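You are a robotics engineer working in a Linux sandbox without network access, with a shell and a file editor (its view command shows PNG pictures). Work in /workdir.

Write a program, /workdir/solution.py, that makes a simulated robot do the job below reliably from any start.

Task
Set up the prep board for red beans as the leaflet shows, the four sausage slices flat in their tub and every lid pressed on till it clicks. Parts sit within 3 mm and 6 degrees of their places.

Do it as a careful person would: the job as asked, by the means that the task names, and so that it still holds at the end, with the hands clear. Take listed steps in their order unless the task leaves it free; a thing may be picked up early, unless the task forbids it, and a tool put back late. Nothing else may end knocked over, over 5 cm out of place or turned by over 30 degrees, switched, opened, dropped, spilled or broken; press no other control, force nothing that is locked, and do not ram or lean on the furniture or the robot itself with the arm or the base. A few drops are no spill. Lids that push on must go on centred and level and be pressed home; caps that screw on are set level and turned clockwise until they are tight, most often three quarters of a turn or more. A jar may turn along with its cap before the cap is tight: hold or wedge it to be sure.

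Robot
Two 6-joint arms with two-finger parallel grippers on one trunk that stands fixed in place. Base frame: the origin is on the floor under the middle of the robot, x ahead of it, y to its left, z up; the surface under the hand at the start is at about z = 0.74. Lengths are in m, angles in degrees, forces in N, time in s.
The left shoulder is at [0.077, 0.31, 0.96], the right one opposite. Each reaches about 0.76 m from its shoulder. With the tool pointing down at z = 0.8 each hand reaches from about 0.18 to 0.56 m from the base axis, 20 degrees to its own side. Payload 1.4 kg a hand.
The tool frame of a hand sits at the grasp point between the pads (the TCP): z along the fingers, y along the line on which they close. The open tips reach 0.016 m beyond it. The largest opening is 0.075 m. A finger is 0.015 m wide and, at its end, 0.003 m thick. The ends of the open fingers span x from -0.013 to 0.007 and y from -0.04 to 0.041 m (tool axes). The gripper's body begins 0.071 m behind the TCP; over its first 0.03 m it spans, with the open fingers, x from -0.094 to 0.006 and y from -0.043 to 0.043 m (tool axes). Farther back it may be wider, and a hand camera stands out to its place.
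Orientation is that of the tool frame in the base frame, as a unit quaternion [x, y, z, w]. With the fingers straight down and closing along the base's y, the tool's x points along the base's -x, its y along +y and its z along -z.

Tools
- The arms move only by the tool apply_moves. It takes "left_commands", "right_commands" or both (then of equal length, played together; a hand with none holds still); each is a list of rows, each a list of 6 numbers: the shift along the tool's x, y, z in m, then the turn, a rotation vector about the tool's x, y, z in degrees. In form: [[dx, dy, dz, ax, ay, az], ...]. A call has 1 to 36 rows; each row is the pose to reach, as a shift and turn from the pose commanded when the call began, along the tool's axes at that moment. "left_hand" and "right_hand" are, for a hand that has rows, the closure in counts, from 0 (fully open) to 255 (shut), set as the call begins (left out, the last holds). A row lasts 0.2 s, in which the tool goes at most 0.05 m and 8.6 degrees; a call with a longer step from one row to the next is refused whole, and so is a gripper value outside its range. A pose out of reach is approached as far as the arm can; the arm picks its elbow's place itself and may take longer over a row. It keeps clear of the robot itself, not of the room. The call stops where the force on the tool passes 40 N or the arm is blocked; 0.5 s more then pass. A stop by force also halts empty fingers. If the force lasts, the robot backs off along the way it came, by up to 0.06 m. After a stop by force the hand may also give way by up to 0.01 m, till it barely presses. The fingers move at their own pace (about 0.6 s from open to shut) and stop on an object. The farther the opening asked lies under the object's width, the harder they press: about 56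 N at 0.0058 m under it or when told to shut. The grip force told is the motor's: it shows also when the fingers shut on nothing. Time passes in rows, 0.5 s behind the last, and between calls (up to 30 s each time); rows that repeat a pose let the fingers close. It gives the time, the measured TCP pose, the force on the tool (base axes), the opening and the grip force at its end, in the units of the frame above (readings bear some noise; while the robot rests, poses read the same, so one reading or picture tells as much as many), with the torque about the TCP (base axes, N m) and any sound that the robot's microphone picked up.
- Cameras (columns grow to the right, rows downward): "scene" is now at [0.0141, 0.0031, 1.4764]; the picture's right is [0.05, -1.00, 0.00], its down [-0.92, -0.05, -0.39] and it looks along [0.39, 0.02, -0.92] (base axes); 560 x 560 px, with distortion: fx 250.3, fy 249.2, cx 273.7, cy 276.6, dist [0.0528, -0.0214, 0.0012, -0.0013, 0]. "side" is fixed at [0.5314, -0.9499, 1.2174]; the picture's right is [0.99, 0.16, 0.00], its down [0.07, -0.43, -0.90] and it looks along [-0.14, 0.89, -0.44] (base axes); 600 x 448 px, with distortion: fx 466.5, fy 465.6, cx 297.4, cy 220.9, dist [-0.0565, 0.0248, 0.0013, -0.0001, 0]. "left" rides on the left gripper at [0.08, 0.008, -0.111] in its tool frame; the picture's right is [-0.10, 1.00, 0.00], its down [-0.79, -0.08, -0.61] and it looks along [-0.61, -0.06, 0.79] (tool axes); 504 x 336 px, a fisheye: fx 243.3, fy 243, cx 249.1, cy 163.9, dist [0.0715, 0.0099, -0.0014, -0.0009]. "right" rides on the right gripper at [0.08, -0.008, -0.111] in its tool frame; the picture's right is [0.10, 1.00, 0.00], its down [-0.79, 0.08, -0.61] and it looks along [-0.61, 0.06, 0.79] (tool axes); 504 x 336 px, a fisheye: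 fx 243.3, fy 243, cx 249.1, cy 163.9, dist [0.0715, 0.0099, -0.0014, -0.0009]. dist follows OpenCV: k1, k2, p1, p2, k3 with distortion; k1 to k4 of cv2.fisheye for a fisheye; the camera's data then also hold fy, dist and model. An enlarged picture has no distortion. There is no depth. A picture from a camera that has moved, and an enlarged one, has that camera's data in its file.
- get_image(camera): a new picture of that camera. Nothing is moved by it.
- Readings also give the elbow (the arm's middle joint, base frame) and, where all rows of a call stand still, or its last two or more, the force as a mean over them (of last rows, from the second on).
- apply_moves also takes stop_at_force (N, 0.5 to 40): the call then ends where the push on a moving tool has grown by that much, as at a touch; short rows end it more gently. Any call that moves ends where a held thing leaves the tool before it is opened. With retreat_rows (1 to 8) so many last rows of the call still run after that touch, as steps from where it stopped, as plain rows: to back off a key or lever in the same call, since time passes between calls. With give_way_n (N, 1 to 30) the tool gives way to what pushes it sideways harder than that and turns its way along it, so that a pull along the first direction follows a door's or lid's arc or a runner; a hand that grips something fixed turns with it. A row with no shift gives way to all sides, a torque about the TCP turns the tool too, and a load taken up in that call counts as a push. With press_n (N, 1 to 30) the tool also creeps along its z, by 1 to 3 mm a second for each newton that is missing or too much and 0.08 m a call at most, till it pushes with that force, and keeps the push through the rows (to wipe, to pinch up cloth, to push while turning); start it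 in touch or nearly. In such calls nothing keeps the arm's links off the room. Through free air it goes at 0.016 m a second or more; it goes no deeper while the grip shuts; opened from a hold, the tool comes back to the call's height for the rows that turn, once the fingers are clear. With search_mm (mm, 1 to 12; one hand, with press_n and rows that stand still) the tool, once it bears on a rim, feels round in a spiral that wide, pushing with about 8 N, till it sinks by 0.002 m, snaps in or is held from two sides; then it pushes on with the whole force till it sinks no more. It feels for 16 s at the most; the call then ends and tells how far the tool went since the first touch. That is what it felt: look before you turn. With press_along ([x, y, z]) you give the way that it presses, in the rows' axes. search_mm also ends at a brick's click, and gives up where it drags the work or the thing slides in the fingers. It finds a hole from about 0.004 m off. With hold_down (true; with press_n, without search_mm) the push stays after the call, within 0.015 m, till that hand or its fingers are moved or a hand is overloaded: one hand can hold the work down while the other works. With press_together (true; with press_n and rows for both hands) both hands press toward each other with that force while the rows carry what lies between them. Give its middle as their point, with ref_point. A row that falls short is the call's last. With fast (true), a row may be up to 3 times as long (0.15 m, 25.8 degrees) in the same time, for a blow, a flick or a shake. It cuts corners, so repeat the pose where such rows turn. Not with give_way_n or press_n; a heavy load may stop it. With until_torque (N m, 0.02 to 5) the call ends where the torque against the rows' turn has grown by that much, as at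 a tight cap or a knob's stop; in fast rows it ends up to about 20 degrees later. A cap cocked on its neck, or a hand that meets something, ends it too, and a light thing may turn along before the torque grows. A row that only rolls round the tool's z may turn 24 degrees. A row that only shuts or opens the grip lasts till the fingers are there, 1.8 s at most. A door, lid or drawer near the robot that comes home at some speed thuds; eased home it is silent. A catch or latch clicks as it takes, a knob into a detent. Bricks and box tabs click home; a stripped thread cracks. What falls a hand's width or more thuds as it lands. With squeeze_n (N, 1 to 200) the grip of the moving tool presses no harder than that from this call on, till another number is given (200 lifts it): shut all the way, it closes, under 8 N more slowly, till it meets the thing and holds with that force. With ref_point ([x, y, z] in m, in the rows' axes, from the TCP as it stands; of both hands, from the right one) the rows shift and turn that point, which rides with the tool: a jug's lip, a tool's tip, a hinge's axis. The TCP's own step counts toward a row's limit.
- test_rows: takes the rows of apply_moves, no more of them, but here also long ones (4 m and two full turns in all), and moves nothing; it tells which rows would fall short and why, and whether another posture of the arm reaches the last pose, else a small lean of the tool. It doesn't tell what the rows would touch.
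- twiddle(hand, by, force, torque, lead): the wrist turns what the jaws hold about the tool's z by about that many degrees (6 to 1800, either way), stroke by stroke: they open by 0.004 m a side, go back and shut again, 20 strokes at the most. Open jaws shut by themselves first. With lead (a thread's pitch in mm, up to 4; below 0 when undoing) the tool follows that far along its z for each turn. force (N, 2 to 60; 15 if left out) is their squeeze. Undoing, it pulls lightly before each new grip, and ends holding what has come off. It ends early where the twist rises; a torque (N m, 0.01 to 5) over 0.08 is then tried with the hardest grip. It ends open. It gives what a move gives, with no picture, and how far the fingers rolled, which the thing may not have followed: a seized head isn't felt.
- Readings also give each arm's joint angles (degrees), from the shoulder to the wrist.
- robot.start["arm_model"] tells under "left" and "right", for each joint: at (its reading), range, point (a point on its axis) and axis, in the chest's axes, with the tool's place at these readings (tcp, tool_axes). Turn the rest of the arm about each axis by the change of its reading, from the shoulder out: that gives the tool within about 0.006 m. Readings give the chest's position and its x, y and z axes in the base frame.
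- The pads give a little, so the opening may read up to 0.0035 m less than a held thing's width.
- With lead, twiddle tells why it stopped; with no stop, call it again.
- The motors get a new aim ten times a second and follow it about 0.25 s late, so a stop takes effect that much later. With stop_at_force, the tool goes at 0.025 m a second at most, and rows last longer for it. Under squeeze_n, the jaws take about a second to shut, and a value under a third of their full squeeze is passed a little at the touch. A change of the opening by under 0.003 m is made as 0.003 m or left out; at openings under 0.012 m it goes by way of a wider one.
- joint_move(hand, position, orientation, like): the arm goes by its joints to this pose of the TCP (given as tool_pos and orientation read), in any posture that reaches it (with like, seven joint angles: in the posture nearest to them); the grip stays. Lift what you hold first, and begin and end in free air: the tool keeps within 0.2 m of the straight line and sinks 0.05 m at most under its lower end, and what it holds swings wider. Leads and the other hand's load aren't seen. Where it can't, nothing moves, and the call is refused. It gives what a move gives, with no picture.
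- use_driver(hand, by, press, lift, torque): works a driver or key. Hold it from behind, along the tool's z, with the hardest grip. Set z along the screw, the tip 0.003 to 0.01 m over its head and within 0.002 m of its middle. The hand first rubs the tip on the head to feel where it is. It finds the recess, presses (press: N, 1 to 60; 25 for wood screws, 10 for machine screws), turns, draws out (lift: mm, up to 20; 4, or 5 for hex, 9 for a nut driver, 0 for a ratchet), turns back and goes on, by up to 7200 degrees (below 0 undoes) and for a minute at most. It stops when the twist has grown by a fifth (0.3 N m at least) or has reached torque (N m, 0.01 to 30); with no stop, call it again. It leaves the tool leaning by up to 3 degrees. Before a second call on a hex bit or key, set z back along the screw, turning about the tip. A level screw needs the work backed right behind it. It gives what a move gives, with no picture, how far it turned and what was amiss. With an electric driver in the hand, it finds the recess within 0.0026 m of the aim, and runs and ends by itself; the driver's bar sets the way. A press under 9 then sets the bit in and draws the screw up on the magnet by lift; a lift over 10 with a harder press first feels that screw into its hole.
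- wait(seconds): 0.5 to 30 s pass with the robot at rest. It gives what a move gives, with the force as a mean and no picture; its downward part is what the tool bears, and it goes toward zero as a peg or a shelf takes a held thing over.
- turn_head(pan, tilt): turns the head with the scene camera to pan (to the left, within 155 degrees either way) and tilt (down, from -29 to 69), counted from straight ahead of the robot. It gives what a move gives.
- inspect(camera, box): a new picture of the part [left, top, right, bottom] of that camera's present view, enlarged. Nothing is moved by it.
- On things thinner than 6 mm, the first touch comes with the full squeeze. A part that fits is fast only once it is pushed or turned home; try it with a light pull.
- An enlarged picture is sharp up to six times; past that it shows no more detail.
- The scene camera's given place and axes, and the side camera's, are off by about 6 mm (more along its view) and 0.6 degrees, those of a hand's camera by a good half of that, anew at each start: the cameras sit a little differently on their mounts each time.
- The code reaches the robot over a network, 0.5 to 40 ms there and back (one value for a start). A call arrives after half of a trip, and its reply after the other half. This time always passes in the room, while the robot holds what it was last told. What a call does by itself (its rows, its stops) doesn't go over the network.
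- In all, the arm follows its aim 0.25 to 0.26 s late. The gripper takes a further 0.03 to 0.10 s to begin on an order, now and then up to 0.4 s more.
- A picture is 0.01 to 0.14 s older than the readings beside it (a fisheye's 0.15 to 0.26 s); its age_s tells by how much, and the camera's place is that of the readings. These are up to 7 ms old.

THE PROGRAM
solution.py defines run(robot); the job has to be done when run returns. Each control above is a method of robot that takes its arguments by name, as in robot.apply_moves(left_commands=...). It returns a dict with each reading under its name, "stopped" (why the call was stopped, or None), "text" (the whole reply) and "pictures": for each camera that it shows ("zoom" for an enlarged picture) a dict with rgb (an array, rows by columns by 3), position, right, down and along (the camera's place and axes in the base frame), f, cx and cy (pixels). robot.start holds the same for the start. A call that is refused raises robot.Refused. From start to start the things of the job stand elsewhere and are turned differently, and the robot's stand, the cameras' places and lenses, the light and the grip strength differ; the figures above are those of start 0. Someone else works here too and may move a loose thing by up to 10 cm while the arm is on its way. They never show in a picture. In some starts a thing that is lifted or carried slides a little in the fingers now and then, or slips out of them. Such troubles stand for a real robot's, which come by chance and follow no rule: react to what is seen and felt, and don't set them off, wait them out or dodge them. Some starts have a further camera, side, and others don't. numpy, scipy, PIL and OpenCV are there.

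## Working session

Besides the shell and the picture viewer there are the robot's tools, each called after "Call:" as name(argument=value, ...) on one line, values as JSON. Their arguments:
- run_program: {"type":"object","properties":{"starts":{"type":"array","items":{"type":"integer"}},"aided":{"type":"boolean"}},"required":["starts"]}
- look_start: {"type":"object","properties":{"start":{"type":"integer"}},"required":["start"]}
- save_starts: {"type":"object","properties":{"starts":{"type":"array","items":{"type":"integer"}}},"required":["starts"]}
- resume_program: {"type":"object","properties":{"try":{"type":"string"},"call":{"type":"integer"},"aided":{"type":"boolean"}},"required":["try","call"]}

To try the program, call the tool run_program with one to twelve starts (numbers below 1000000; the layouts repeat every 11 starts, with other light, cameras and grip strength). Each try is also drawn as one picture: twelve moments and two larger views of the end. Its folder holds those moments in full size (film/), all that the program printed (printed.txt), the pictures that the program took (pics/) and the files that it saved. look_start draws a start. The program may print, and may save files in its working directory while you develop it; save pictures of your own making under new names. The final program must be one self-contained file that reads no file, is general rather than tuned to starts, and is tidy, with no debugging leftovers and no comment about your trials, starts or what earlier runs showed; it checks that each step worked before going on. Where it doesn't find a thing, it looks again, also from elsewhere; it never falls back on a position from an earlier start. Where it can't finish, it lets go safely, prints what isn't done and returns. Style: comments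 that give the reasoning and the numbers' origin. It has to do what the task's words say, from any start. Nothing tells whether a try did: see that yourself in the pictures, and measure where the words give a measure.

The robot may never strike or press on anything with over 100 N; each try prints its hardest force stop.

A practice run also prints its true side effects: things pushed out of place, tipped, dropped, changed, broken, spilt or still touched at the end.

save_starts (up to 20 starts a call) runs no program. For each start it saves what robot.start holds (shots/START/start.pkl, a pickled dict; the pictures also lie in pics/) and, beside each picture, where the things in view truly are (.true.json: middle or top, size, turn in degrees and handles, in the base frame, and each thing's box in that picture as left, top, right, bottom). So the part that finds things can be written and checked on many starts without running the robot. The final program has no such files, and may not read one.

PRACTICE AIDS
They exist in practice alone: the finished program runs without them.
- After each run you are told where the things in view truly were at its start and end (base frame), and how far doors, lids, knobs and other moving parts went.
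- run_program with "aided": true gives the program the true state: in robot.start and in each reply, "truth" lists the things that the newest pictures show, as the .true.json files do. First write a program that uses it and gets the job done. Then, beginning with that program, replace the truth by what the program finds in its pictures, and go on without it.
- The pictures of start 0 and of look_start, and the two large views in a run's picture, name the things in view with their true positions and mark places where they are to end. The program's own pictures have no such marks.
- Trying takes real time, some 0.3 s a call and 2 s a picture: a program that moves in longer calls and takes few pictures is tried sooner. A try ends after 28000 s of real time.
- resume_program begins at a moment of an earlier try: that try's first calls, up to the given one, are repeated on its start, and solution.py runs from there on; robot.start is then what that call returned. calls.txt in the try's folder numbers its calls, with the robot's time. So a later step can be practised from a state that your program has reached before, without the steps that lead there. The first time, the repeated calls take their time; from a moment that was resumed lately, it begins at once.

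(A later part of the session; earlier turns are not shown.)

```bash
cd /workdir; cat src/s6_hand.py; cat dev/hooks.py dev/x11.py dev/ds.sh dev/sm.py
```

```text
# ---------------------------------------------------------------------------
# Driving an arm
# ---------------------------------------------------------------------------

# Steps per row of 0.2 s; apply_moves allows 0.05 m and 8.6 degrees.
BRISK, GENTLE, CREEP = 0.035, 0.01, 0.003
ROW_TURN = 7 * DEG
# Joints that turn fast trail unevenly, so that the hand dips by centimetres. Near the
# table they keep to a pace at which it dips by 5 mm at most: heights, and turns per row.
JOINT_PACE = (0.92, 1.05), (2.5 * DEG, 7 * DEG)
MOST_ROWS = 36


class Trouble(Exception):
    """A step has not gone as planned."""


class Hand:
    """One arm with its gripper and camera. All poses given to it are true ones."""

    def __init__(self, robot, side):
        self.robot, self.side = robot, side
        self.calibration = Calibration(side)
        self.mount, self.mount_doubt = camera_mount(side), spread(0.003, 0.35 * DEG)
        self.held, self.in_hand, self.suspected = None, None, None
        self.held_width, self.clicks = 0.0, 0
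        self.read(robot.start)
        self.command = self.reading

    def read(self, reply):
        side = self.side
        self.reply = reply
        self.reading = Pose(reply[f'{side}_tool_pos'], Rotation.from_quat(reply[f'{side}_orientation']).as_matrix())
        self.opening = reply[f'{side}_width']
        self.force = np.array(reply.get(f'{side}_mean force', reply[f'{side}_contact_force']))
        self.clicks += any(word in str(reply.get('heard')) for word in ('snap', 'click'))

    @property
    def pose(self):
        return self.calibration.true_pose(self.reading)

    @property
    def load(self):
        """Points on what the hand holds, in the tool frame."""
        if not self.held:
            return np.zeros((0, 3))
        return Part(self.held.kind, self.held.colour, self.in_hand).hull()

    @property
    def business_end(self):
        """The held part's foot, or else the fingertips, in the tool frame."""
        return self.in_hand.p if self.held else np.array([0, 0, TIP])

    def command_for(self, pose, push=(0, 0, 0)):
        """The command that brings the tool to a pose, where it pushes with the force push.

        The joints yield, the wrist's above all, so that a deeper aim alone would also push
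        sideways. Each joint is aimed off by just what it will yield to that force."""
        q = self.calibration.confine(self.calibration.joints_for(pose))
        frames = arm_frames(self.side, q)
        tip = frames[-1].world(self.business_end)
        levers = np.array([np.cross(frame.R[:, axis], tip - frame.p) for frame, axis in zip(frames, JOINT_AXES)])
        return arm_frames(self.side, self.calibration.confine(q + levers @ push / JOINT_STIFFNESS))[-1]

    def send(self, commands, opening=None, pace=BRISK, rest=2, lag=math.inf, **options):
        """Goes through commanded poses in straight lines, at most pace a row, and stays for rest rows.

        With stop_at_force it returns whether it touched something. Any other stop is
        trouble, and so is ending over lag short of the command."""
        poses = [self.command]
        for end in commands:
            start = poses[-1]
            step = start.step_to(end)
            bend = np.abs(solve_arm(self.side, end) - solve_arm(self.side, start))[1:4].max()
            count = math.ceil(max(norm(step[:3]) / pace, norm(step[3:]) / ROW_TURN, 1e-9,
                                  bend / np.interp(min(start.p[2], end.p[2]), *JOINT_PACE)))
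            poses += [start.toward(end, (i + 1) / count) for i in range(count)]
        poses = poses[1:] + poses[-1:] * rest
        if opening is not None:
            options[f'{self.side}_hand'] = int(round(255 * (1 - opening / FULL_OPENING)))
        for first in range(0, len(poses), MOST_ROWS):
            batch = poses[first:first + MOST_ROWS]
            steps = [self.command.inverse() @ pose for pose in batch]
            rows = [[*step.p, *np.degrees(rotvec(step.R))] for step in steps]
            self.read(self.robot.apply_moves(**{f'{self.side}_commands': rows}, **options))
            reason = self.reply['stopped']
            if reason:
                # The reply tells where a stop has left the robot's command.
                way = [a.toward(b, share) for a, b in zip([self.command] + batch, batch)
                       for share in np.linspace(0, 1, 21)]
                self.command = self.reading if 'the measured one' in reason else min(way, key=self.distance)
                if 'as much as was asked' in reason:
                    return True
                raise self.stall(reason.split(';')[0])
            self.command = batch[-1]
            if self.distance(self.command) > lag:
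                # A row out of reach is the call's last, and the reply doesn't tell.
                self.command = min(batch, key=self.distance)
                raise self.stall('falls short')
        return False

    def stall(self, what):
        """The trouble of a stop. Near the end of the elbow's or the wrist's range, that is cut shorter."""
        q, (low, high) = solve_arm(self.side, self.reading), self.calibration.ranges()
        spare = min(q[2] - low[2], high[3] - q[3])
        if spare < 8 * DEG:
            self.calibration.caution = min(self.calibration.caution + max(0.0, spare) + 4 * DEG, 12 * DEG)
        return Trouble(f'the {self.side} hand {what}')

    def distance(self, command):
        return norm(command.step_to(self.reading) * (1, 1, 1, 0.1, 0.1, 0.1))

    def follow(self, poses, pace=BRISK, **options):
        return self.send([self.command_for(pose) for pose in poses], pace=pace, lag=0.022, **options)

    def arrive(self, route, opening):
        """Follows a route through free air, and waits till the camera can take a sharp picture."""
        # A picture is up to 0.26 s old, so the soft wrist has to be at rest well before it.
        self.follow(route, rest=5, opening=opening)
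        # Its weight holds the hand up to 6 mm off; any more, and the command on record is wrong.
        if norm(self.reading.p - self.command.p) > 0.009:
            self.command = Pose(self.reading.p, self.command.R)
            self.follow(route[-1:], rest=5)

    def settle(self, pose, tolerance, pace=GENTLE, **options):
        """Goes to a pose close by, or till it meets something; returns how far above the pose it ends.

        Friction and weight hold the arm a little off its command. Rows count from that
        command, so shifting it on record leads all later ones on. An ever smaller part
        of the miss will do; with all of it, the sticking joints would hunt."""
        miss = pose.world(self.business_end) - self.pose.world(self.business_end)
        for share in (0.6, 0.5, 0.3, 0.3, 0):
            touched = self.follow([pose], pace, **options)
            before, miss = miss, pose.world(self.business_end) - self.pose.world(self.business_end)
            if touched:
                # Friction alone can feel like a touch, but then the hand gets farther next time.
                if norm(miss) < 0.0045 or norm(miss - before) < 0.002:
                    break
            elif norm(miss * (1, 1, 0.5)) < tolerance:
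                break
            else:
                self.command = self.command.shifted(-share * np.clip(miss, -0.005, 0.005))
        return -miss[2]

    def lower(self, pose, force):
        """Lowers the held part till it stands; returns how far above pose that is."""
        return self.settle(pose.shifted(-0.0015 * UP), math.inf, CREEP, stop_at_force=force) - 0.0015

    def press(self, touch, most):
        """Pushes straight down ever harder from the pose touch, till a click is heard or the force is most."""
        free, clicks = self.force, self.clicks
        push, felt, way = np.zeros(3), np.zeros(3), [self.command_for(touch)]
        for _ in range(14):
            push -= np.r_[np.clip(-0.5 * felt[:2], -2, 2), min(5.0, most + 1 - felt[2])]
            way.append(self.command_for(touch, push))
            self.send(way[-1:], pace=0.005, rest=3)
            felt = self.force - free
            slid = norm(self.pose.world(self.business_end) - touch.world(self.business_end)) > 0.018
            if slid or self.clicks > clicks or max(felt[2], self.force[2] - 3) > most:
                break
        self.send(way[::-1])

    def stroke(self, poses, force):
        """Rests the fingertips on something with this force and draws it along through the poses."""
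        self.send([self.command_for(poses[0], -force * UP)], pace=CREEP)
        self.send([self.command_for(pose, -force * UP) for pose in poses[1:]], pace=0.004)
        self.send([self.command_for(poses[-1].shifted(UP * 0.005))], pace=0.005)

    def carrying(self, stance, spot):
        """The tool pose at which the held part rests on a spot as the stance has it, however it has slid."""
        axes = stance.tool(spot).R @ self.in_hand.R
        axes = swing(axes[:, 2], rot_z(stance.heading) @ stance.hold.axis) @ axes
        return self.held.posed(spot, axes) @ self.in_hand.inverse()

    def grip(self, opening, rows=4, **options):
        """Moves the fingers and waits till they stand still, since they may begin late."""
        self.send([], opening, rest=rows, **options)
        for _ in range(4):
            before = self.opening
            if abs(before - opening) < 0.003:
                return
            self.send([])
            if abs(self.opening - before) < 0.0008:
                return

    def close_on(self, part, width):
        """Shuts the fingers on a part; returns whether they hold something of about this width."""
        # A slice dents from about 7 N on, and the first touch passes the squeeze that is asked for.
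        with contextlib.suppress(Trouble):
            # Pushed over from one finger to the other, a part may seem to leave them.
            self.grip(0, 7, squeeze_n=2 if part.kind == 'slice' else 15)
        if self.reply['stopped']:
            self.grip(0, 7)
        # The pads centre it and square it up.
        pose = self.pose.inverse() @ part.pose
        axis = pose.R[:, 2]
        square = unit(axis * ((0, 1, 0) if abs(axis[1]) > 0.7 else (1, 0, 1)))
        self.in_hand = Pose((pose.p + axis * part.height / 2) * (1, 0, 1) - square * part.height / 2,
                            swing(axis, square) @ pose.R)
        self.held_width = self.opening
        if width - (0.012 if part.kind == 'slice' and width > part.height else 0.005) < self.opening < width + 0.005:
            self.held = part
        return self.held is part

    def has_lost_hold(self):
        return abs(self.opening - self.held_width) > 0.008

    def picture(self, point=None, half=140):
        """The whole picture, or an enlarged one of half pixels round a point."""
        if point is None:
            picture = self.robot.get_image(camera=self.side)['pictures'][self.side]
        else:
            lens = View(self.robot.start['pictures'][self.side], self.pose @ self.mount)
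            middle = np.clip(lens.project(point), half, lens.size - half)
            box = [int(v) for v in np.r_[middle - half, middle + half]]
            picture = self.robot.inspect(camera=self.side, box=box)['pictures']['zoom']
        return View(picture)

    def see_fingers(self, view):
        """Refines the camera's place on the hand from the open fingers in a view."""
        view.pose = self.mount
        reach = 0.004 + 20 * math.sqrt(self.mount_doubt[0, 0])
        fit = Fit(view, {Fingers(self.opening): FIXED}, [], self.mount_doubt, reach)
        if fit.overall > 0.6:
            self.mount, self.mount_doubt = view.pose, fit.doubt[view] + spread(0.0002, 0)
        return fit.overall > 0.6

    def place_view(self, view, scene, point, boldness):
        """Fits the view's camera and the things in it to each other, and learns from that.

        Returns the fit, or None if the things aren't there as expected, or would put
        the camera over boldness standard deviations from where it should be."""
        view.pose, doubt = self.calibration.expect(self.reading, self.mount)
        tool = view.pose @ self.mount.inverse()
        hide_gripper(view, tool, self.opening, 0.012 + 4 * math.sqrt(self.mount_doubt[0, 0]))
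        if self.held:
            self.held.pose = tool @ self.in_hand
            view.hide(self.held.hull(0.002), 0)
        # So near, the hand's own shadow and the insides of things upset the expected contrasts.
        view.leniency = 0.4
        scene.anchor()
        others = [thing for thing in scene.things if thing is not self.held]
        things = [thing for thing in others if thing.kind != 'leaflet']
        before = [thing.pose for thing in things]
        blur = math.sqrt(np.trace(doubt[3:, 3:]) + (np.trace(doubt[:3, :3]) + 0.003 ** 2) / norm(point - view.pose.p) ** 2)
        fit = Fit(view, {thing: thing.doubt for thing in things}, others, doubt, min(2 * blur, 12 * DEG))
        shift = self.calibration.expected.step_to(view.pose)
        plausible = shift @ np.linalg.solve(doubt, shift) < boldness ** 2
        good = fit.overall > 0.45 and fit.points_on_edge >= 25 and plausible
        for thing, pose in zip(things, before):
            # From over 0.3 m off, the head has seen it better.
            if not good or fit.support[thing] < 0.4 or fit.seen[thing] < 0.2 or norm(pose.p - view.pose.p) > 0.3:
                thing.pose = pose
        if not good:
            return None
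        self.calibration.learn(self.reading, self.mount, view.pose, fit.doubt[view])
        return fit

    def see_held(self, view, scene):
        """Finds how the held part sits in the fingers; returns how much of its outline agrees.

        That is known to a millimetre, or else the part has slid. Edges behind it can
        feign a slide, so one is only suspected till a second view shows the same."""
        part, tool = self.held, view.pose @ self.mount.inverse()
        view.usable[:] = 1
        hide_gripper(view, tool, self.opening, 0.012)
        axes = np.kron(np.eye(2), tool.R)

        def attempt(slide, turn, reach):
            # The flat pads keep it centred and square; it can slide, and turn about their line.
            part.pose = tool @ self.in_hand
            doubt = spread((slide, min(slide, 0.001), slide), (0.4 * DEG, turn, 0.4 * DEG))
            fit = Fit(view, {part: axes @ doubt @ axes.T}, scene.things, FIXED, reach)
            return fit.support[part], tool.inverse() @ part.pose

        support, in_hand = attempt(0.001, 0.8 * DEG, 0)
        earlier, self.suspected = self.suspected, None
        if support < 0.7:
            slid = max(attempt(0.004, 5 * DEG, 2 * DEG), attempt(0.008, 12 * DEG, 5 * DEG), key=lambda pair: pair[0])
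            if slid[0] > max(0.55, support + 0.15):
                if earlier and (np.abs(earlier.step_to(slid[1])) < np.repeat((0.002, 3 * DEG), 3)).all():
                    support, in_hand = slid
                else:
                    self.suspected = slid[1]
        if support > 0.35 and not self.suspected:
            self.in_hand = in_hand
        part.pose = tool @ self.in_hand
        return support
import pickle,time as _time
np.set_printoptions(precision=4,suppress=True,linewidth=200)
MM=np.array([1e3,1e3,1e3,1/DEG,1/DEG,1/DEG])
LOG=open('log.txt','w'); REC=[]; N=[0]; VIEWS=[]
_print=print
def log(*a): _print(f'[{N[0]}]',*a,file=LOG,flush=True)
def r1(v,k=1): return np.round(np.asarray(v,float),k).tolist()
class Spy:
    def __init__(s,robot): s._r=robot; s.start=robot.start; s.Refused=robot.Refused
    def __getattr__(s,n):
        f=getattr(s._r,n)
        def g(**k):
            r=f(**k); N[0]+=1
            if 'truth' in r and r['truth']: TRUTH[:]=r['truth']; track(r['truth'])
            if r.get('heard') and n!='apply_moves': log('HEARD',n,r['heard'])
            return r
        return g
TRUTH=[]; KNOWN=[]; JOB=[None]
def track(T):
    # logs true moves of things that no hand holds
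    for t in T:
        c=np.array(t['centre']); same=[k for k in KNOWN if k['name']==t['name']]
        k=min(same,key=lambda k:norm(np.array(k['centre'])-c)) if same else None
        if k is None or norm(np.array(k['centre'])-c)>.003 or abs((k.get('tilt') or 0)-(t.get('tilt') or 0))>8:
            j=JOB[0]; held=j and j.out and j.out.held
            if held and norm(j.out.pose.p-c)<.05:
                continue
            if N[0]>12: log('   TRUE new place',t['name'],t['centre'],'tilt',t.get('tilt'),'nearest old',k and k['centre'])
            if k is not None and t['name'] not in('tub lid','thick sausage slice'): KNOWN.remove(k)
            KNOWN.append(t)
def save(view,things,others,name,scale=1.5):
    im=cv2.resize(view.rgb,None,fx=scale,fy=scale,interpolation=cv2.INTER_CUBIC)[...,::-1].copy()
    tr=Trace(view,things,others); f,c,v=tr.measure(2.0)
    for u,ff,cc,vv in zip(tr.pixels,f,c,v):
        if vv: cv2.circle(im,tuple((((u+.5)*scale-.5)*8).astype(int)),8,(255,255,0) if cc>.2 and abs(ff)<1.2 else (255,0,255),-1,shift=3)
    cv2.putText(im,name,(5,20),0,.7,(0,0,255),2); cv2.imwrite(name+'.jpg',im)
def wrapm(cls,name,after=None,before=None):
    f=getattr(cls,name)
    def g(self,*a,**k):
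        if before: before(self,*a,**k)
        r=f(self,*a,**k)
        if after: after(self,r,*a,**k)
        return r
    setattr(cls,name,g)
def _send(h,r,commands,opening=None,*a,**k):
    rp=h.reply; extra=[l for l in rp['text'].split('\n') if l.split(':')[0].strip() not in rp and 'truth' not in l[:12] and not l.startswith(('head','stopped'))]
    log(f"  {h.side[0]} send n={len(commands)} t={rp['time']} {k or ''} op={opening} z={h.pose.p[2]:.4f} err={r1((commands[-1] if commands else h.command).step_to(h.reading)*MM)} F={r1(h.force)} w={h.opening} g={rp[h.side+'_grip_force']}",'TOUCH' if r else '',*[e[:200] for e in extra],*[f'{k}={rp[k]}' for k in rp if 'sound' in k or 'heard' in k])
    if commands: REC.append((N[0],h.side,commands[-1].p,commands[-1].R,h.reading.p,h.reading.R,h.force,rp[h.side+'_ft_torque'],rp[h.side+'_joint angles'],r))
wrapm(Hand,'send',_send)
def _pv(h,f,view,scene,point,bold):
    log('  view',None if f is None else (round(float(f.overall),2),f.points_on_edge),'corr',r1(h.calibration.expected.step_to(view.pose)*MM),'' if f is None else {str(t):round(float(f.support[t]),2) for t in f.things if f.seen[t]>.4 and (f.support[t]<.5 or norm(t.pose.p-point)<.045)})
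    for t in scene.parts:
        if t is not h.held and norm(t.middle-point)<.02: log('   target',t,true_err(t,scene))
    if not h.held: save(view,[t for t in scene.things if t.kind!='leaflet'],scene.things,f'v{N[0]:04d}')
wrapm(Hand,'place_view',_pv)
def _sh0(h,view,scene): h._ih=h.in_hand
def _sh(h,r,view,scene):
    log('  held',h.held,round(float(r),2),'SUSPECT '+str(r1(h._ih.step_to(h.suspected)*MM)) if h.suspected else '','change',r1(h._ih.step_to(h.in_hand)*MM),'lean',round(h.held.pose.lean/DEG,1),'foot',h.held.pose.p,true_err(h.held,scene))
    save(view,[t for t in scene.things if t.kind!='leaflet'],scene.things,f'v{N[0]:04d}')
wrapm(Hand,'see_held',_sh,_sh0)
wrapm(Hand,'see_fingers',lambda h,r,v:log('  fingers',r,r1(camera_mount(h.side).step_to(h.mount)*MM)))
def desc(st): return f"{st.hold.part} {type(st.hold).__name__} {st.hand.side} tilt {round(st.hold.tilt/DEG)} bite {st.hold.bite*1e3:.0f} rel {round(wrap(st.heading-bearing(st.hand.side,st.spot)[0])/DEG)} at {st.spot} r={bearing(st.hand.side,st.spot)[1]:.3f} cost {st.cost:.1f}"
for _n in ('take','set_down','seat','fill_in','put_on','press_home'):
    if hasattr(Job,_n): wrapm(Job,_n,None,lambda j,st,*a,_n=_n,**k:log(_n.upper(),*a,desc(st) if isinstance(st,Stance) else st))
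wrapm(Job,'draw_in',None,lambda j,d,p:log('DRAW_IN',p,p.pose.p,d.hand.side,d.pull))
wrapm(Job,'examine',lambda j,r,p:log('  examined',p,desc(r[0]),'support',round(float(r[1]),2),'lean',round(p.pose.lean/DEG),true_err(p,j.scene)))
wrapm(Hand,'stroke',None,lambda h,p,f:log('  STROKE',f))
wrapm(Job,'seek',None,lambda j,p:log('SEEK',p))
wrapm(Hand,'lower',lambda h,r,*a:log('  lower',h.held,'left',r1(r*1e3)))
wrapm(Scene,'forget',None,lambda sc,p:p.pose and log('FORGET',p,p.pose.p,p in sc.placed))
def _rv(sc,view):
    pickle.dump(dict(n=N[0],png=cv2.imencode('.png',view.rgb)[1],usable=cv2.imencode('.png',view.usable.astype(np.uint8))[1],focal=view.focal,centre=view.centre,pose=(view.pose.p,view.pose.R),parts=[None if p.pose is None else (p.pose.p,p.pose.R,p.doubt) for p in sc.all_parts],placed=[sc.all_parts.index(p) for p in sc.placed],board=(sc.board.pose.p,sc.board.pose.R,sc.board.doubt),leaflet=sc.leaflet and (sc.leaflet.pose.p,sc.leaflet.pose.R),wall=sc.wall,truth=list(KNOWN)),open(f'head{N[0]:04d}.pkl','wb'))
wrapm(Scene,'review',lambda sc,r,v:r and log('  REVIEW doubts',[str(p) for p in r]),_rv)
def lab(j,p):
    c=true_of(p,j.scene); m=p.label_middles()
    if not c: return ''
    return f"label known={p.label_known} n={len(m)} err={wrap(direction(p.pose.R@m.mean(0))-direction(j.scene.board.pose.R[:,0])+direction(TB[0].R[:,0])-(c[1]['yaw']-90)*DEG)/DEG:.1f}"
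wrapm(Job,'find_label',lambda j,r,p:log('FIND_LABEL',p,r,lab(j,p)))
wrapm(Job,'let_go',None,lambda j,st:st.hand.held.kind=='jar' and log('  letting go',lab(j,st.hand.held),'heading',round(st.heading/DEG)))
wrapm(Job,'inspect',lambda j,r,p:log('INSPECTED',p,'none' if p.pose is None else f'{p.middle} lean {p.pose.lean/DEG:.0f} dir {direction(p.pose.R[:,2])/DEG:.0f} {true_err(p,j.scene)}'),lambda j,p:log('INSPECT',p,p.middle,round(p.pose.lean/DEG)))
wrapm(Scene,'make_out',lambda sc,r,v,p,near:(log('  made out',r,p.pose and (round(float(cap_evidence(v,p,sc.things)),2),round(float(rim_contrast(v,p)),2))),p.pose and save(v,[p],sc.things,f'm{N[0]:04d}')))
def print(*a): log('PRINT',*a)
for _n in ('survey','first_survey'):
    wrapm(Job,_n,lambda j,r,*a,_n=_n,**k:log(_n.upper(),len(j.scene.parts),'missing',[str(p) for p in j.scene.all_parts if p.pose is None]))
def dump(j):
    pickle.dump(REC,open('rec.pkl','wb'))

NAMES={('tub','yellow'):'celery tub',('tub','green'):'pepper tub',('tub','white'):'onion tub',('tub','red'):'sausage tub',('jar','orange'):'cajun seasoning jar',('jar','black'):'black pepper jar',('jar','yellow'):'bouillon jar',('jar','brown'):'thyme jar',('slice','meat'):'thick sausage slice'}
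TB=[None]
def true_of(part,scene):
    b=[t for t in TRUTH if t['name']=='prep board']
    if b: TB[0]=Pose(np.array(b[0]['centre'])+[0,0,.011],rot_z(b[0]['yaw']*DEG))
    if TB[0] is None: return None
    M=scene.board.pose@TB[0].inverse()
    c=[(M.world(t['centre']),t) for t in TRUTH if t['name']==NAMES.get((part.kind,part.colour),'tub lid' if part.kind=='lid' else '')]
    return min(c,key=lambda a:norm(a[0]-part.middle)) if c else None
def true_err(part,scene):
    c=true_of(part,scene)
    return '' if c is None else f"| est-true {r1((part.middle-c[0])*1e3)} tilt {c[1].get('tilt')}"
def _keep(h,view,scene,point,bold):
    st=dict(n=N[0],png=cv2.imencode('.png',view.rgb)[1],lens={k:getattr(view,k) for k in('focal','centre','model','dist')},side=h.side,point=point,reading=(h.reading.p,h.reading.R),mount=(h.mount.p,h.mount.R),mount_doubt=h.mount_doubt,opening=h.opening,
      cal=(h.calibration.state.copy(),h.calibration.doubt.copy(),h.calibration.last_view.p,h.calibration.last_view.R),held=scene.all_parts.index(h.held) if h.held else None,in_hand=(h.in_hand.p,h.in_hand.R) if h.held else None,
      parts=[None if p.pose is None else (p.pose.p,p.pose.R,p.doubt) for p in scene.all_parts],board=(scene.board.pose.p,scene.board.pose.R,scene.board.doubt),leaflet=scene.leaflet and (scene.leaflet.pose.p,scene.leaflet.pose.R),wall=scene.wall,truth=list(TRUTH))
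    with open('views.pkl','ab') as f: pickle.dump(st,f)
wrapm(Hand,'place_view',None,_keep)

def run(robot):
    j=JOB[0]=Job(Spy(robot))
    try:
        try: j.work()
        except Trouble as t: print('Giving up',t)
        j.withdraw(); j.report()
    except Exception as e:
        import traceback; log(traceback.format_exc()); _print('CRASH',repr(e)[:200])
    finally:
        dump(j); log('END',[str(p) for p in j.scene.all_parts[1:] if not j.scene.is_done(p)])
# stress: let go of carried parts on the way, now and then
_arr=Hand.arrive; RNG=[None]; DROPS=[0]
def arrive(h,route,opening):
    if RNG[0] is None: RNG[0]=np.random.default_rng(int(abs(h.robot.start['left_tool_pos'][0])*1e4)+SEED)
    r=RNG[0]
    if h.held and h.pose.p[2]<1 and len(route)>2 and DROPS[0]<5 and r.random()<PDROP[h.held.kind]:
        DROPS[0]+=1; k=int(r.integers(0,max(1,min(len(route)-1,9))))
        log('DROP',h.held,'at',route[k].p)
        if k: h.follow(route[:k],rest=0)
        h.follow(route[k:k+4],opening=min(.075,h.opening+.012),rest=3)
        raise Trouble('the part was let go on purpose')
    return _arr(h,route,opening)
Hand.arrive=arrive
PDROP={'tub':.22,'jar':.2,'lid':.2,'slice':.15}
SEED=0
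#!/bin/bash
grep -E "DROP|INSPECTED|PRINT|SEEK|Error|FORGET|TRUE new|Clasp|DRAW_IN|END" ../runs/$1/log.txt | awk -v a=${2:-0} -v b=${3:-9999} '{n=substr($1,2)+0} n>=a&&n<=b' | awk '/FORGET/{f=$0;next} /TRUE new/{if(c++>1)next} !/TRUE new/{c=0} {print}' | sed -E 's/ at \[[^]]*\] r=/ r=/g; s/bite -?[0-9]+ //g; s/ +/ /g; s/(thick )?sausage slice/slice/g; s/nearest old.*//; s/PRINT Trouble: the/T/; s/TRUE new place/TRUE/' | grep -v "let go on purpose" | cut -c1-120
# short summary of runs
import sys,re,glob
for d in sys.argv[1:]:
  for d in sorted(glob.glob(f'/workdir/runs/{d}*')):
    L=open(d+'/log.txt').read().split('\n'); print('==',d.split('/')[-1],L[-2][:200])
    o=[]
    for l in L:
        n=l.split(' ')[0]
        if re.search('PRINT|FORGET|SEEK|SUSPECT|REVIEW|Traceback|Error|HEARD',l): o.append(l[:75])
        elif 'STROKE' in l or 'DRAW_IN' in l: o.append(n+l.split()[1][:4])
        elif 'examined' in l: o.append(n+'ex '+l.split()[2][:3]+' '+re.search(r'support (\S+ lean \d+)',l).group(1).replace(' lean ','/')+' '+(re.search(r'tilt (\d+)$',l) or [0,'?'])[1])
        elif 'lower' in l and 'lid' in l: o.append(n+'low '+l.split()[-1])
    o=[re.sub(r' +',' ',x.replace('PRINT Trouble: the','T').replace('Not done','ND')) for x in o if 'Not done' not in x]
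    print('; '.join(o)[:1300])
```

```bash
cd /workdir/dev; ./ds.sh 037_start57 | head -120; ./ds.sh 037_start55 150 230
```

```text
[27] DRAW_IN green lid [ 0.7302 -0.4531 0.74 ] right [-0.0341 0.0078 0. ]
[34] TRUE tub lid [0.707, -0.444, 0.747] tilt 0 
[35] TRUE tub lid [0.704, -0.443, 0.747] tilt 0 
[50] T left hand stopped in row 11 (left hand): the held thing left the tool.
[59] INSPECTED yellow tub [0.2939 0.3809 0.767 ] lean 90 dir 163 | est-true [-2.9, 0.7, -0.0] tilt 90
[59] TAKE yellow tub Clasp left tilt 10 rel 54 r=0.248 cost 0.2
[67] SET_DOWN yellow tub Clasp left tilt 10 rel -40 r=0.320 cost 0.1
[68] TRUE celery tub [0.293, 0.383, 0.856] tilt 90 
[69] TRUE celery tub [0.378, 0.308, 0.858] tilt 90 
[77] INSPECTED yellow tub [0.3797 0.3028 0.767 ] lean 90 dir 49 | est-true [-1.4, 2.4, 0.0] tilt 90
[77] TAKE yellow tub Clasp left tilt -5 rel 49 r=0.320 cost 0.4
[85] SET_DOWN yellow tub Clasp left tilt 64 rel 0 r=0.500 cost 1.4
[86] TRUE celery tub [0.381, 0.306, 0.855] tilt 90 
[87] TRUE celery tub [0.532, 0.306, 0.868] tilt 31 
[97] INSPECTED yellow tub [0.553 0.2992 0.77 ] lean 0 dir 1 | est-true [-1.0, 2.4, -0.0] tilt 0
[107] TRUE celery tub [0.551, 0.305, 0.857] tilt 1 
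[108] TRUE celery tub [0.552, -0.046, 0.861] tilt 0 
[200] T slice is not where it was.
[210] INSPECTED slice [ 0.4786 -0.474 0.746 ] lean 0 dir 149 | est-true [0.4, -2.1, -0.0] tilt 0
[220] TRUE slice [0.484, -0.466, 0.834] tilt 0 
[221] TRUE slice [0.31, -0.063, 0.836] tilt 1 
[259] T right hand stopped in row 10 (right hand): the held thing left the tool.
[269] INSPECTED slice [ 0.6586 -0.1273 0.746 ] lean 0 dir -121 | est-true [0.1, 0.9, -0.0] tilt 0
[280] TRUE slice [0.661, -0.118, 0.834] tilt 0 
[280] DROP slice at [ 0.5365 -0.0791 0.8526]
[281] TRUE slice [0.572, -0.081, 0.835] tilt 0 
[282] TRUE slice [0.588, -0.112, 0.746] tilt 180 
[291] INSPECTED slice [ 0.5844 -0.1213 0.746 ] lean 0 dir -106 | est-true [-0.2, 0.2, -0.0] tilt 180
[299] TRUE slice [0.591, -0.113, 0.746] tilt 180 
[301] TRUE slice [0.591, -0.112, 0.834] tilt 180 
[301] DROP slice at [ 0.3696 -0.0665 0.8558]
[302] TRUE slice [0.403, -0.06, 0.836] tilt 180 
[304] TRUE slice [0.399, -0.058, 0.809] tilt 164 
[318] TRUE slice [0.617, -0.29, 0.835] tilt 0 
[318] DROP slice at [ 0.5004 -0.155 0.856 ]
[319] TRUE slice [0.522, -0.169, 0.836] tilt 0 
[320] TRUE slice [0.52, -0.168, 0.746] tilt 0 
[329] INSPECTED slice [ 0.5178 -0.1777 0.746 ] lean 0 dir -162 | est-true [0.4, 0.2, -0.0] tilt 0
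[339] TRUE slice [0.52, -0.168, 0.834] tilt 0 
[340] TRUE slice [0.314, -0.066, 0.834] tilt 0 
[349] SEEK slice
[350] TRUE slice [0.314, -0.061, 0.783] tilt 0 
[360] INSPECTED slice none
[360] SEEK slice
[371] INSPECTED slice none
[371] SEEK slice
[384] INSPECTED slice none
[384] SEEK slice
[396] INSPECTED slice none
[396] SEEK slice
[417] INSPECTED slice none
[417] SEEK slice
[445] INSPECTED slice none
[445] SEEK slice
[460] INSPECTED slice none
[471] TRUE tub lid [0.562, -0.446, 0.834] tilt 0 
[472] TRUE tub lid [0.551, -0.047, 0.838] tilt 0 
[656] DROP black jar at [ 0.5072 -0.097 0.8858]
[657] TRUE black pepper jar [0.516, -0.115, 0.86] tilt 0 
[658] TRUE black pepper jar [0.516, -0.116, 0.768] tilt 0 
[667] INSPECTED black jar [ 0.5116 -0.1264 0.768 ] lean 0 dir -112 | est-true [-0.5, 0.8, -0.0] tilt 0
[680] TRUE black pepper jar [0.515, -0.116, 0.856] tilt 0 
[680] DROP black jar at [ 0.4809 -0.0122 0.8849]
[681] TRUE black pepper jar [0.494, -0.028, 0.861] tilt 0 
[682] TRUE black pepper jar [0.51, 0.004, 0.78] tilt 90 
[701] T left hand stopped in row 8 (left hand): the held thing left the tool.
[710] INSPECTED yellow jar [0.6656 0.0536 0.768 ] lean 0 dir -127 | est-true [1.0, -1.2, -0.0] tilt 0
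[725] TRUE bouillon jar [0.665, 0.067, 0.853] tilt 0 
[726] TRUE bouillon jar [0.282, -0.187, 0.856] tilt 1 
[788] SEEK black jar
[797] INSPECTED black jar [0.8624 0.1604 0.7659] lean 53 dir 173 | est-true [354.5, 166.5, -14.1] tilt 90
[800] INSPECTED slice none
[800] Tre is no way to bring the black jar to its place.
[805] INSPECTED black jar [0.8624 0.1604 0.7659] lean 53 dir 173 | est-true [354.0, 166.6, -14.1] tilt 90
[805] Tre is no way to bring the black jar to its place.
[809] INSPECTED black jar [0.8624 0.1604 0.7659] lean 53 dir 173 | est-true [354.0, 166.6, -14.1] tilt 90
[809] Tre is no way to bring the black jar to its place.
[813] INSPECTED black jar [0.8624 0.1604 0.7659] lean 53 dir 173 | est-true [354.0, 166.6, -14.1] tilt 90
[813] Tre is no way to bring the black jar to its place.
[817] INSPECTED black jar [0.8624 0.1604 0.7659] lean 53 dir 173 | est-true [354.0, 166.6, -14.1] tilt 90
[817] Tre is no way to bring the black jar to its place.
[821] PRINT Not done: the slice is not in its place.
[821] PRINT Not done: the black jar is not in its place.
[821] END ['black jar', 'slice']
[156] INSPECTED orange jar [0.5192 0.3807 0.768 ] lean 0 dir -140 | est-true [0.7, 1.2, -0.0] tilt 0
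[156] TAKE red tub Clasp left tilt 40 rel 19 r=0.630 cost 2.0
[164] SET_DOWN red tub Clasp left tilt 40 rel -33 r=0.439 cost 0.7
[165] TRUE sausage tub [0.683, 0.42, 0.86] tilt 90 
[166] TRUE sausage tub [0.483, 0.041, 0.858] tilt 87 
[178] INSPECTED red tub [ 0.3639 -0.0217 0.7639] lean 90 dir -171 | est-true [3.0, 0.3, -3.1] tilt 90
[178] TAKE red tub Clasp right tilt 30 rel -33 r=0.412 cost 0.5
[187] SET_DOWN red tub Clasp right tilt -49 rel -97 r=0.267 cost 0.9
[188] TRUE sausage tub [0.369, -0.033, 0.857] tilt 90 
[188] DROP red tub at [ 0.3808 -0.1754 0.8872]
[189] TRUE sausage tub [0.401, -0.174, 0.873] tilt 63 
[190] TRUE sausage tub [0.41, -0.067, 0.766] tilt 90 
[199] INSPECTED red tub [ 0.4049 -0.0593 0.7637] lean 90 dir -169 | est-true [4.2, 0.9, -2.3] tilt 90
[199] TAKE red tub Clasp right tilt 50 rel -24 r=0.421 cost 0.9
[207] SET_DOWN red tub Clasp right tilt -40 rel -87 r=0.267 cost 0.6
[208] TRUE sausage tub [0.408, -0.07, 0.856] tilt 90 
[209] TRUE sausage tub [0.378, -0.304, 0.873] tilt 27 
[219] INSPECTED red tub none
[219] SEEK red tub
[228] INSPECTED red tub [ 0.325 -0.3593 0.7668] lean 1 dir -20 | est-true [5.5, -2.5, -3.2] tilt 0
```

```bash
cd /workdir; ls runs/037_start57 | grep -v "^v0\|^m0" | head -40; ls runs/037_start57/film; cat runs/037_start57/printed.txt | head; cat dev/lib.py dev/mont.py; sed -n '/^\[30[1-9]\]/p' runs/037_start57/log.txt | cut -c1-200
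```

```text
calls.txt
film
film.png
head0041.pkl
head0056.pkl
head0189.pkl
head0207.pkl
head0266.pkl
head0288.pkl
head0309.pkl
head0326.pkl
head0355.pkl
head0365.pkl
head0376.pkl
head0389.pkl
head0401.pkl
head0422.pkl
head0450.pkl
head0457.pkl
head0595.pkl
head0664.pkl
head0688.pkl
head0707.pkl
head0793.pkl
head0805.pkl
head0809.pkl
head0813.pkl
head0817.pkl
head0821.pkl
log.txt
pics
printed.txt
rec.pkl
solution.py
views.pkl
00_0s.png
01_85s.png
02_172s.png
03_341s.png
04_595s.png
05_736s.png
06_980s.png
07_1268s.png
08_1510s.png
09_1712s.png
10_1749s.png
11_1756s.png
import glob,pickle,json,sys,time
for _f in sorted(glob.glob('/workdir/src/s*.py')): exec(compile(open(_f).read(),_f,'exec'))
np.set_printoptions(precision=4,suppress=True,linewidth=200)
NAMES={'celery tub':('tub','yellow'),'pepper tub':('tub','green'),'onion tub':('tub','white'),'sausage tub':('tub','red'),'cajun seasoning jar':('jar','orange'),'black pepper jar':('jar','black'),'bouillon jar':('jar','yellow'),'thyme jar':('jar','brown'),'thick sausage slice':('slice','meat')}
def truth_things(s):
    T={}
    for f in glob.glob(f'/workdir/shots/{s}/pics/*.true.json'):
        for t in json.load(open(f))['things']: T[(t['name'],tuple(t['centre']))]=t
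    out=[]
    for t in T.values():
        c=np.array(t['centre'])
        if t['name']=='prep board': out.insert(0,Board(Pose(c+[0,0,.011],rot_z(t['yaw']*DEG))))
        elif t['name'] in NAMES: out.append(Part(*NAMES[t['name']],Pose(c-[0,0,t['size'][2]/2])))
    return out
def draw(view,things,others=None,scale=2,reach=2.0):
    im=cv2.resize((view.rgb*(0.6+0.4*view.usable[...,None])).astype(np.uint8),None,fx=scale,fy=scale,interpolation=cv2.INTER_CUBIC)[...,::-1].copy()
    tr=Trace(view,things,others or things); f,c,v=tr.measure(reach)
    for u,ff,cc,vv in zip(tr.pixels,f,c,v):
        if vv: cv2.circle(im,tuple((((u+.5)*scale-.5)*8).astype(int)),8,(255,255,0) if cc>.2 and abs(ff)<1.2 else (255,0,255),-1,shift=3)
    return im
def grid(ims,cols,name):
    h=max(i.shape[0] for i in ims); w=max(i.shape[1] for i in ims); o=np.zeros((h*((len(ims)-1)//cols+1),w*cols,3),np.uint8)
    for k,i in enumerate(ims): o[k//cols*h:k//cols*h+i.shape[0],k%cols*w:k%cols*w+i.shape[1]]=i
    cv2.imwrite(f'/workdir/pics/{name}.png',o)
def views(d):
    out=[]
    with open(f'/workdir/runs/{d}/views.pkl','rb') as f:
        while True:
            try: out.append(pickle.load(f))
            except EOFError: return out
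def restore(st,fit=True):
    """hand, view, scene of a logged hand view"""
    sc=Scene()
    for p,s in zip(sc.all_parts,st['parts']):
        if s is not None: p.pose=Pose(s[0],s[1]); p.doubt=s[2]
    sc.board=Board(Pose(*st['board'][:2])); sc.leaflet=st['leaflet'] and Leaflet(Pose(*st['leaflet'])); sc.wall=st['wall']
    h=Hand.__new__(Hand); h.side=st['side']; h.calibration=c=Calibration(h.side); c.state,c.doubt=st['cal'][0].copy(),st['cal'][1].copy(); c.last_view=Pose(*st['cal'][2:])
    h.reading=Pose(*st['reading']); h.mount=Pose(*st['mount']); h.mount_doubt=st['mount_doubt']; h.opening=st['opening']; h.suspected=None
    h.held=None if st['held'] is None else sc.all_parts[st['held']]; h.in_hand=st['in_hand'] and Pose(*st['in_hand'])
    L=st['lens']; v=View(dict(rgb=cv2.imdecode(st['png'],1),f=L['focal'][0],fy=L['focal'][1],cx=L['centre'][0],cy=L['centre'][1],model=L['model'],dist=L['dist'],position=[0,0,0],right=[1,0,0],down=[0,1,0],along=[0,0,1]))
    f=None
    if fit:
        f=h.place_view(v,sc,st['point'],8)
        if h.held: h.see_held(v,sc)
    return h,v,sc,f
def load(f):
    d=json.load(open(f[:-4]+'.json')); d['rgb']=cv2.imread(f)[...,::-1].copy(); return d
TNAME={v:k for k,v in NAMES.items()}
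def true_entry(st,part):
    c=[t for t in st['truth'] if t['name']==TNAME.get((part.kind,part.colour))]
    return min(c,key=lambda t:norm(np.array(t['centre'])-part.middle)) if c else None
import sys
from PIL import Image
out,cols,w=sys.argv[1],int(sys.argv[2]),int(sys.argv[3]); ims=[Image.open(f).convert('RGB') for f in sys.argv[4:]]
ims=[m.resize((w,round(m.height*w/m.width)),Image.LANCZOS) if m.width!=w else m for m in ims]
rows=[ims[i:i+cols] for i in range(0,len(ims),cols)]; o=Image.new('RGB',(cols*w,sum(max(m.height for m in r) for r in rows))); y=0
for r in rows:
    for i,m in enumerate(r): o.paste(m,(i*w,y))
    y+=max(m.height for m in r)
o.save('/workdir/pics/'+out+'.png')
[301]    TRUE new place thick sausage slice [0.591, -0.112, 0.834] tilt 180 nearest old [0.572, -0.081, 0.835]
[301]   r send n=5 t=641.7 {'pace': 0.035, 'lag': 0.022, 'rest': 0} op=None z=0.8523 err=[0.6, 1.5, -3.6, 0.0, 0.2, 0.1] F=[0.7, -0.3, -1.1] w=0.0365 g=2.5 
[301] DROP sausage slice at [ 0.3696 -0.0665  0.8558]
[302]    TRUE new place thick sausage slice [0.403, -0.06, 0.836] tilt 180 nearest old [0.313, -0.063, 0.836]
[302]   r send n=6 t=648.4 {'pace': 0.035, 'lag': 0.022, 'rest': 0} op=None z=0.8537 err=[0.2, 1.0, -2.1, -0.2, 0.1, 0.3] F=[1.3, 0.5, -1.3] w=0.0365 g=2.1 
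[303]   r send n=3 t=651.3 {'pace': 0.035, 'lag': 0.022, 'rest': 3} op=0.0485 z=0.8536 err=[-0.3, 1.5, -2.2, -0.2, 0.2, 0.1] F=[1.3, 1.0, -0.3] w=0.0483 g=0.1 
[303] PRINT Trouble: the part was let go on purpose.
[304]    TRUE new place thick sausage slice [0.399, -0.058, 0.809] tilt 164 nearest old [0.403, -0.06, 0.836]
[304]   r send n=0 t=652.2  op=None z=0.8536 err=[-0.3, 1.5, -2.2, -0.2, 0.2, 0.1] F=[0.7, 0.8, -0.6] w=0.0483 g=0.1 
[305]   r send n=16 t=657.8 {'pace': 0.035, 'lag': 0.022, 'rest': 5} op=None z=1.3101 err=[-1.5, 4.5, 0.1, -0.2, -0.5, 0.1] F=[-0.5, 0.3, -1.1] w=0.0483 g=0.1 
[309] SURVEY 16 missing ['sausage slice']
[309] TAKE sausage slice Hold right tilt 24 bite 1 rel 0 at [ 0.6141 -0.2996  0.74  ] r=0.554 cost 0.6
```

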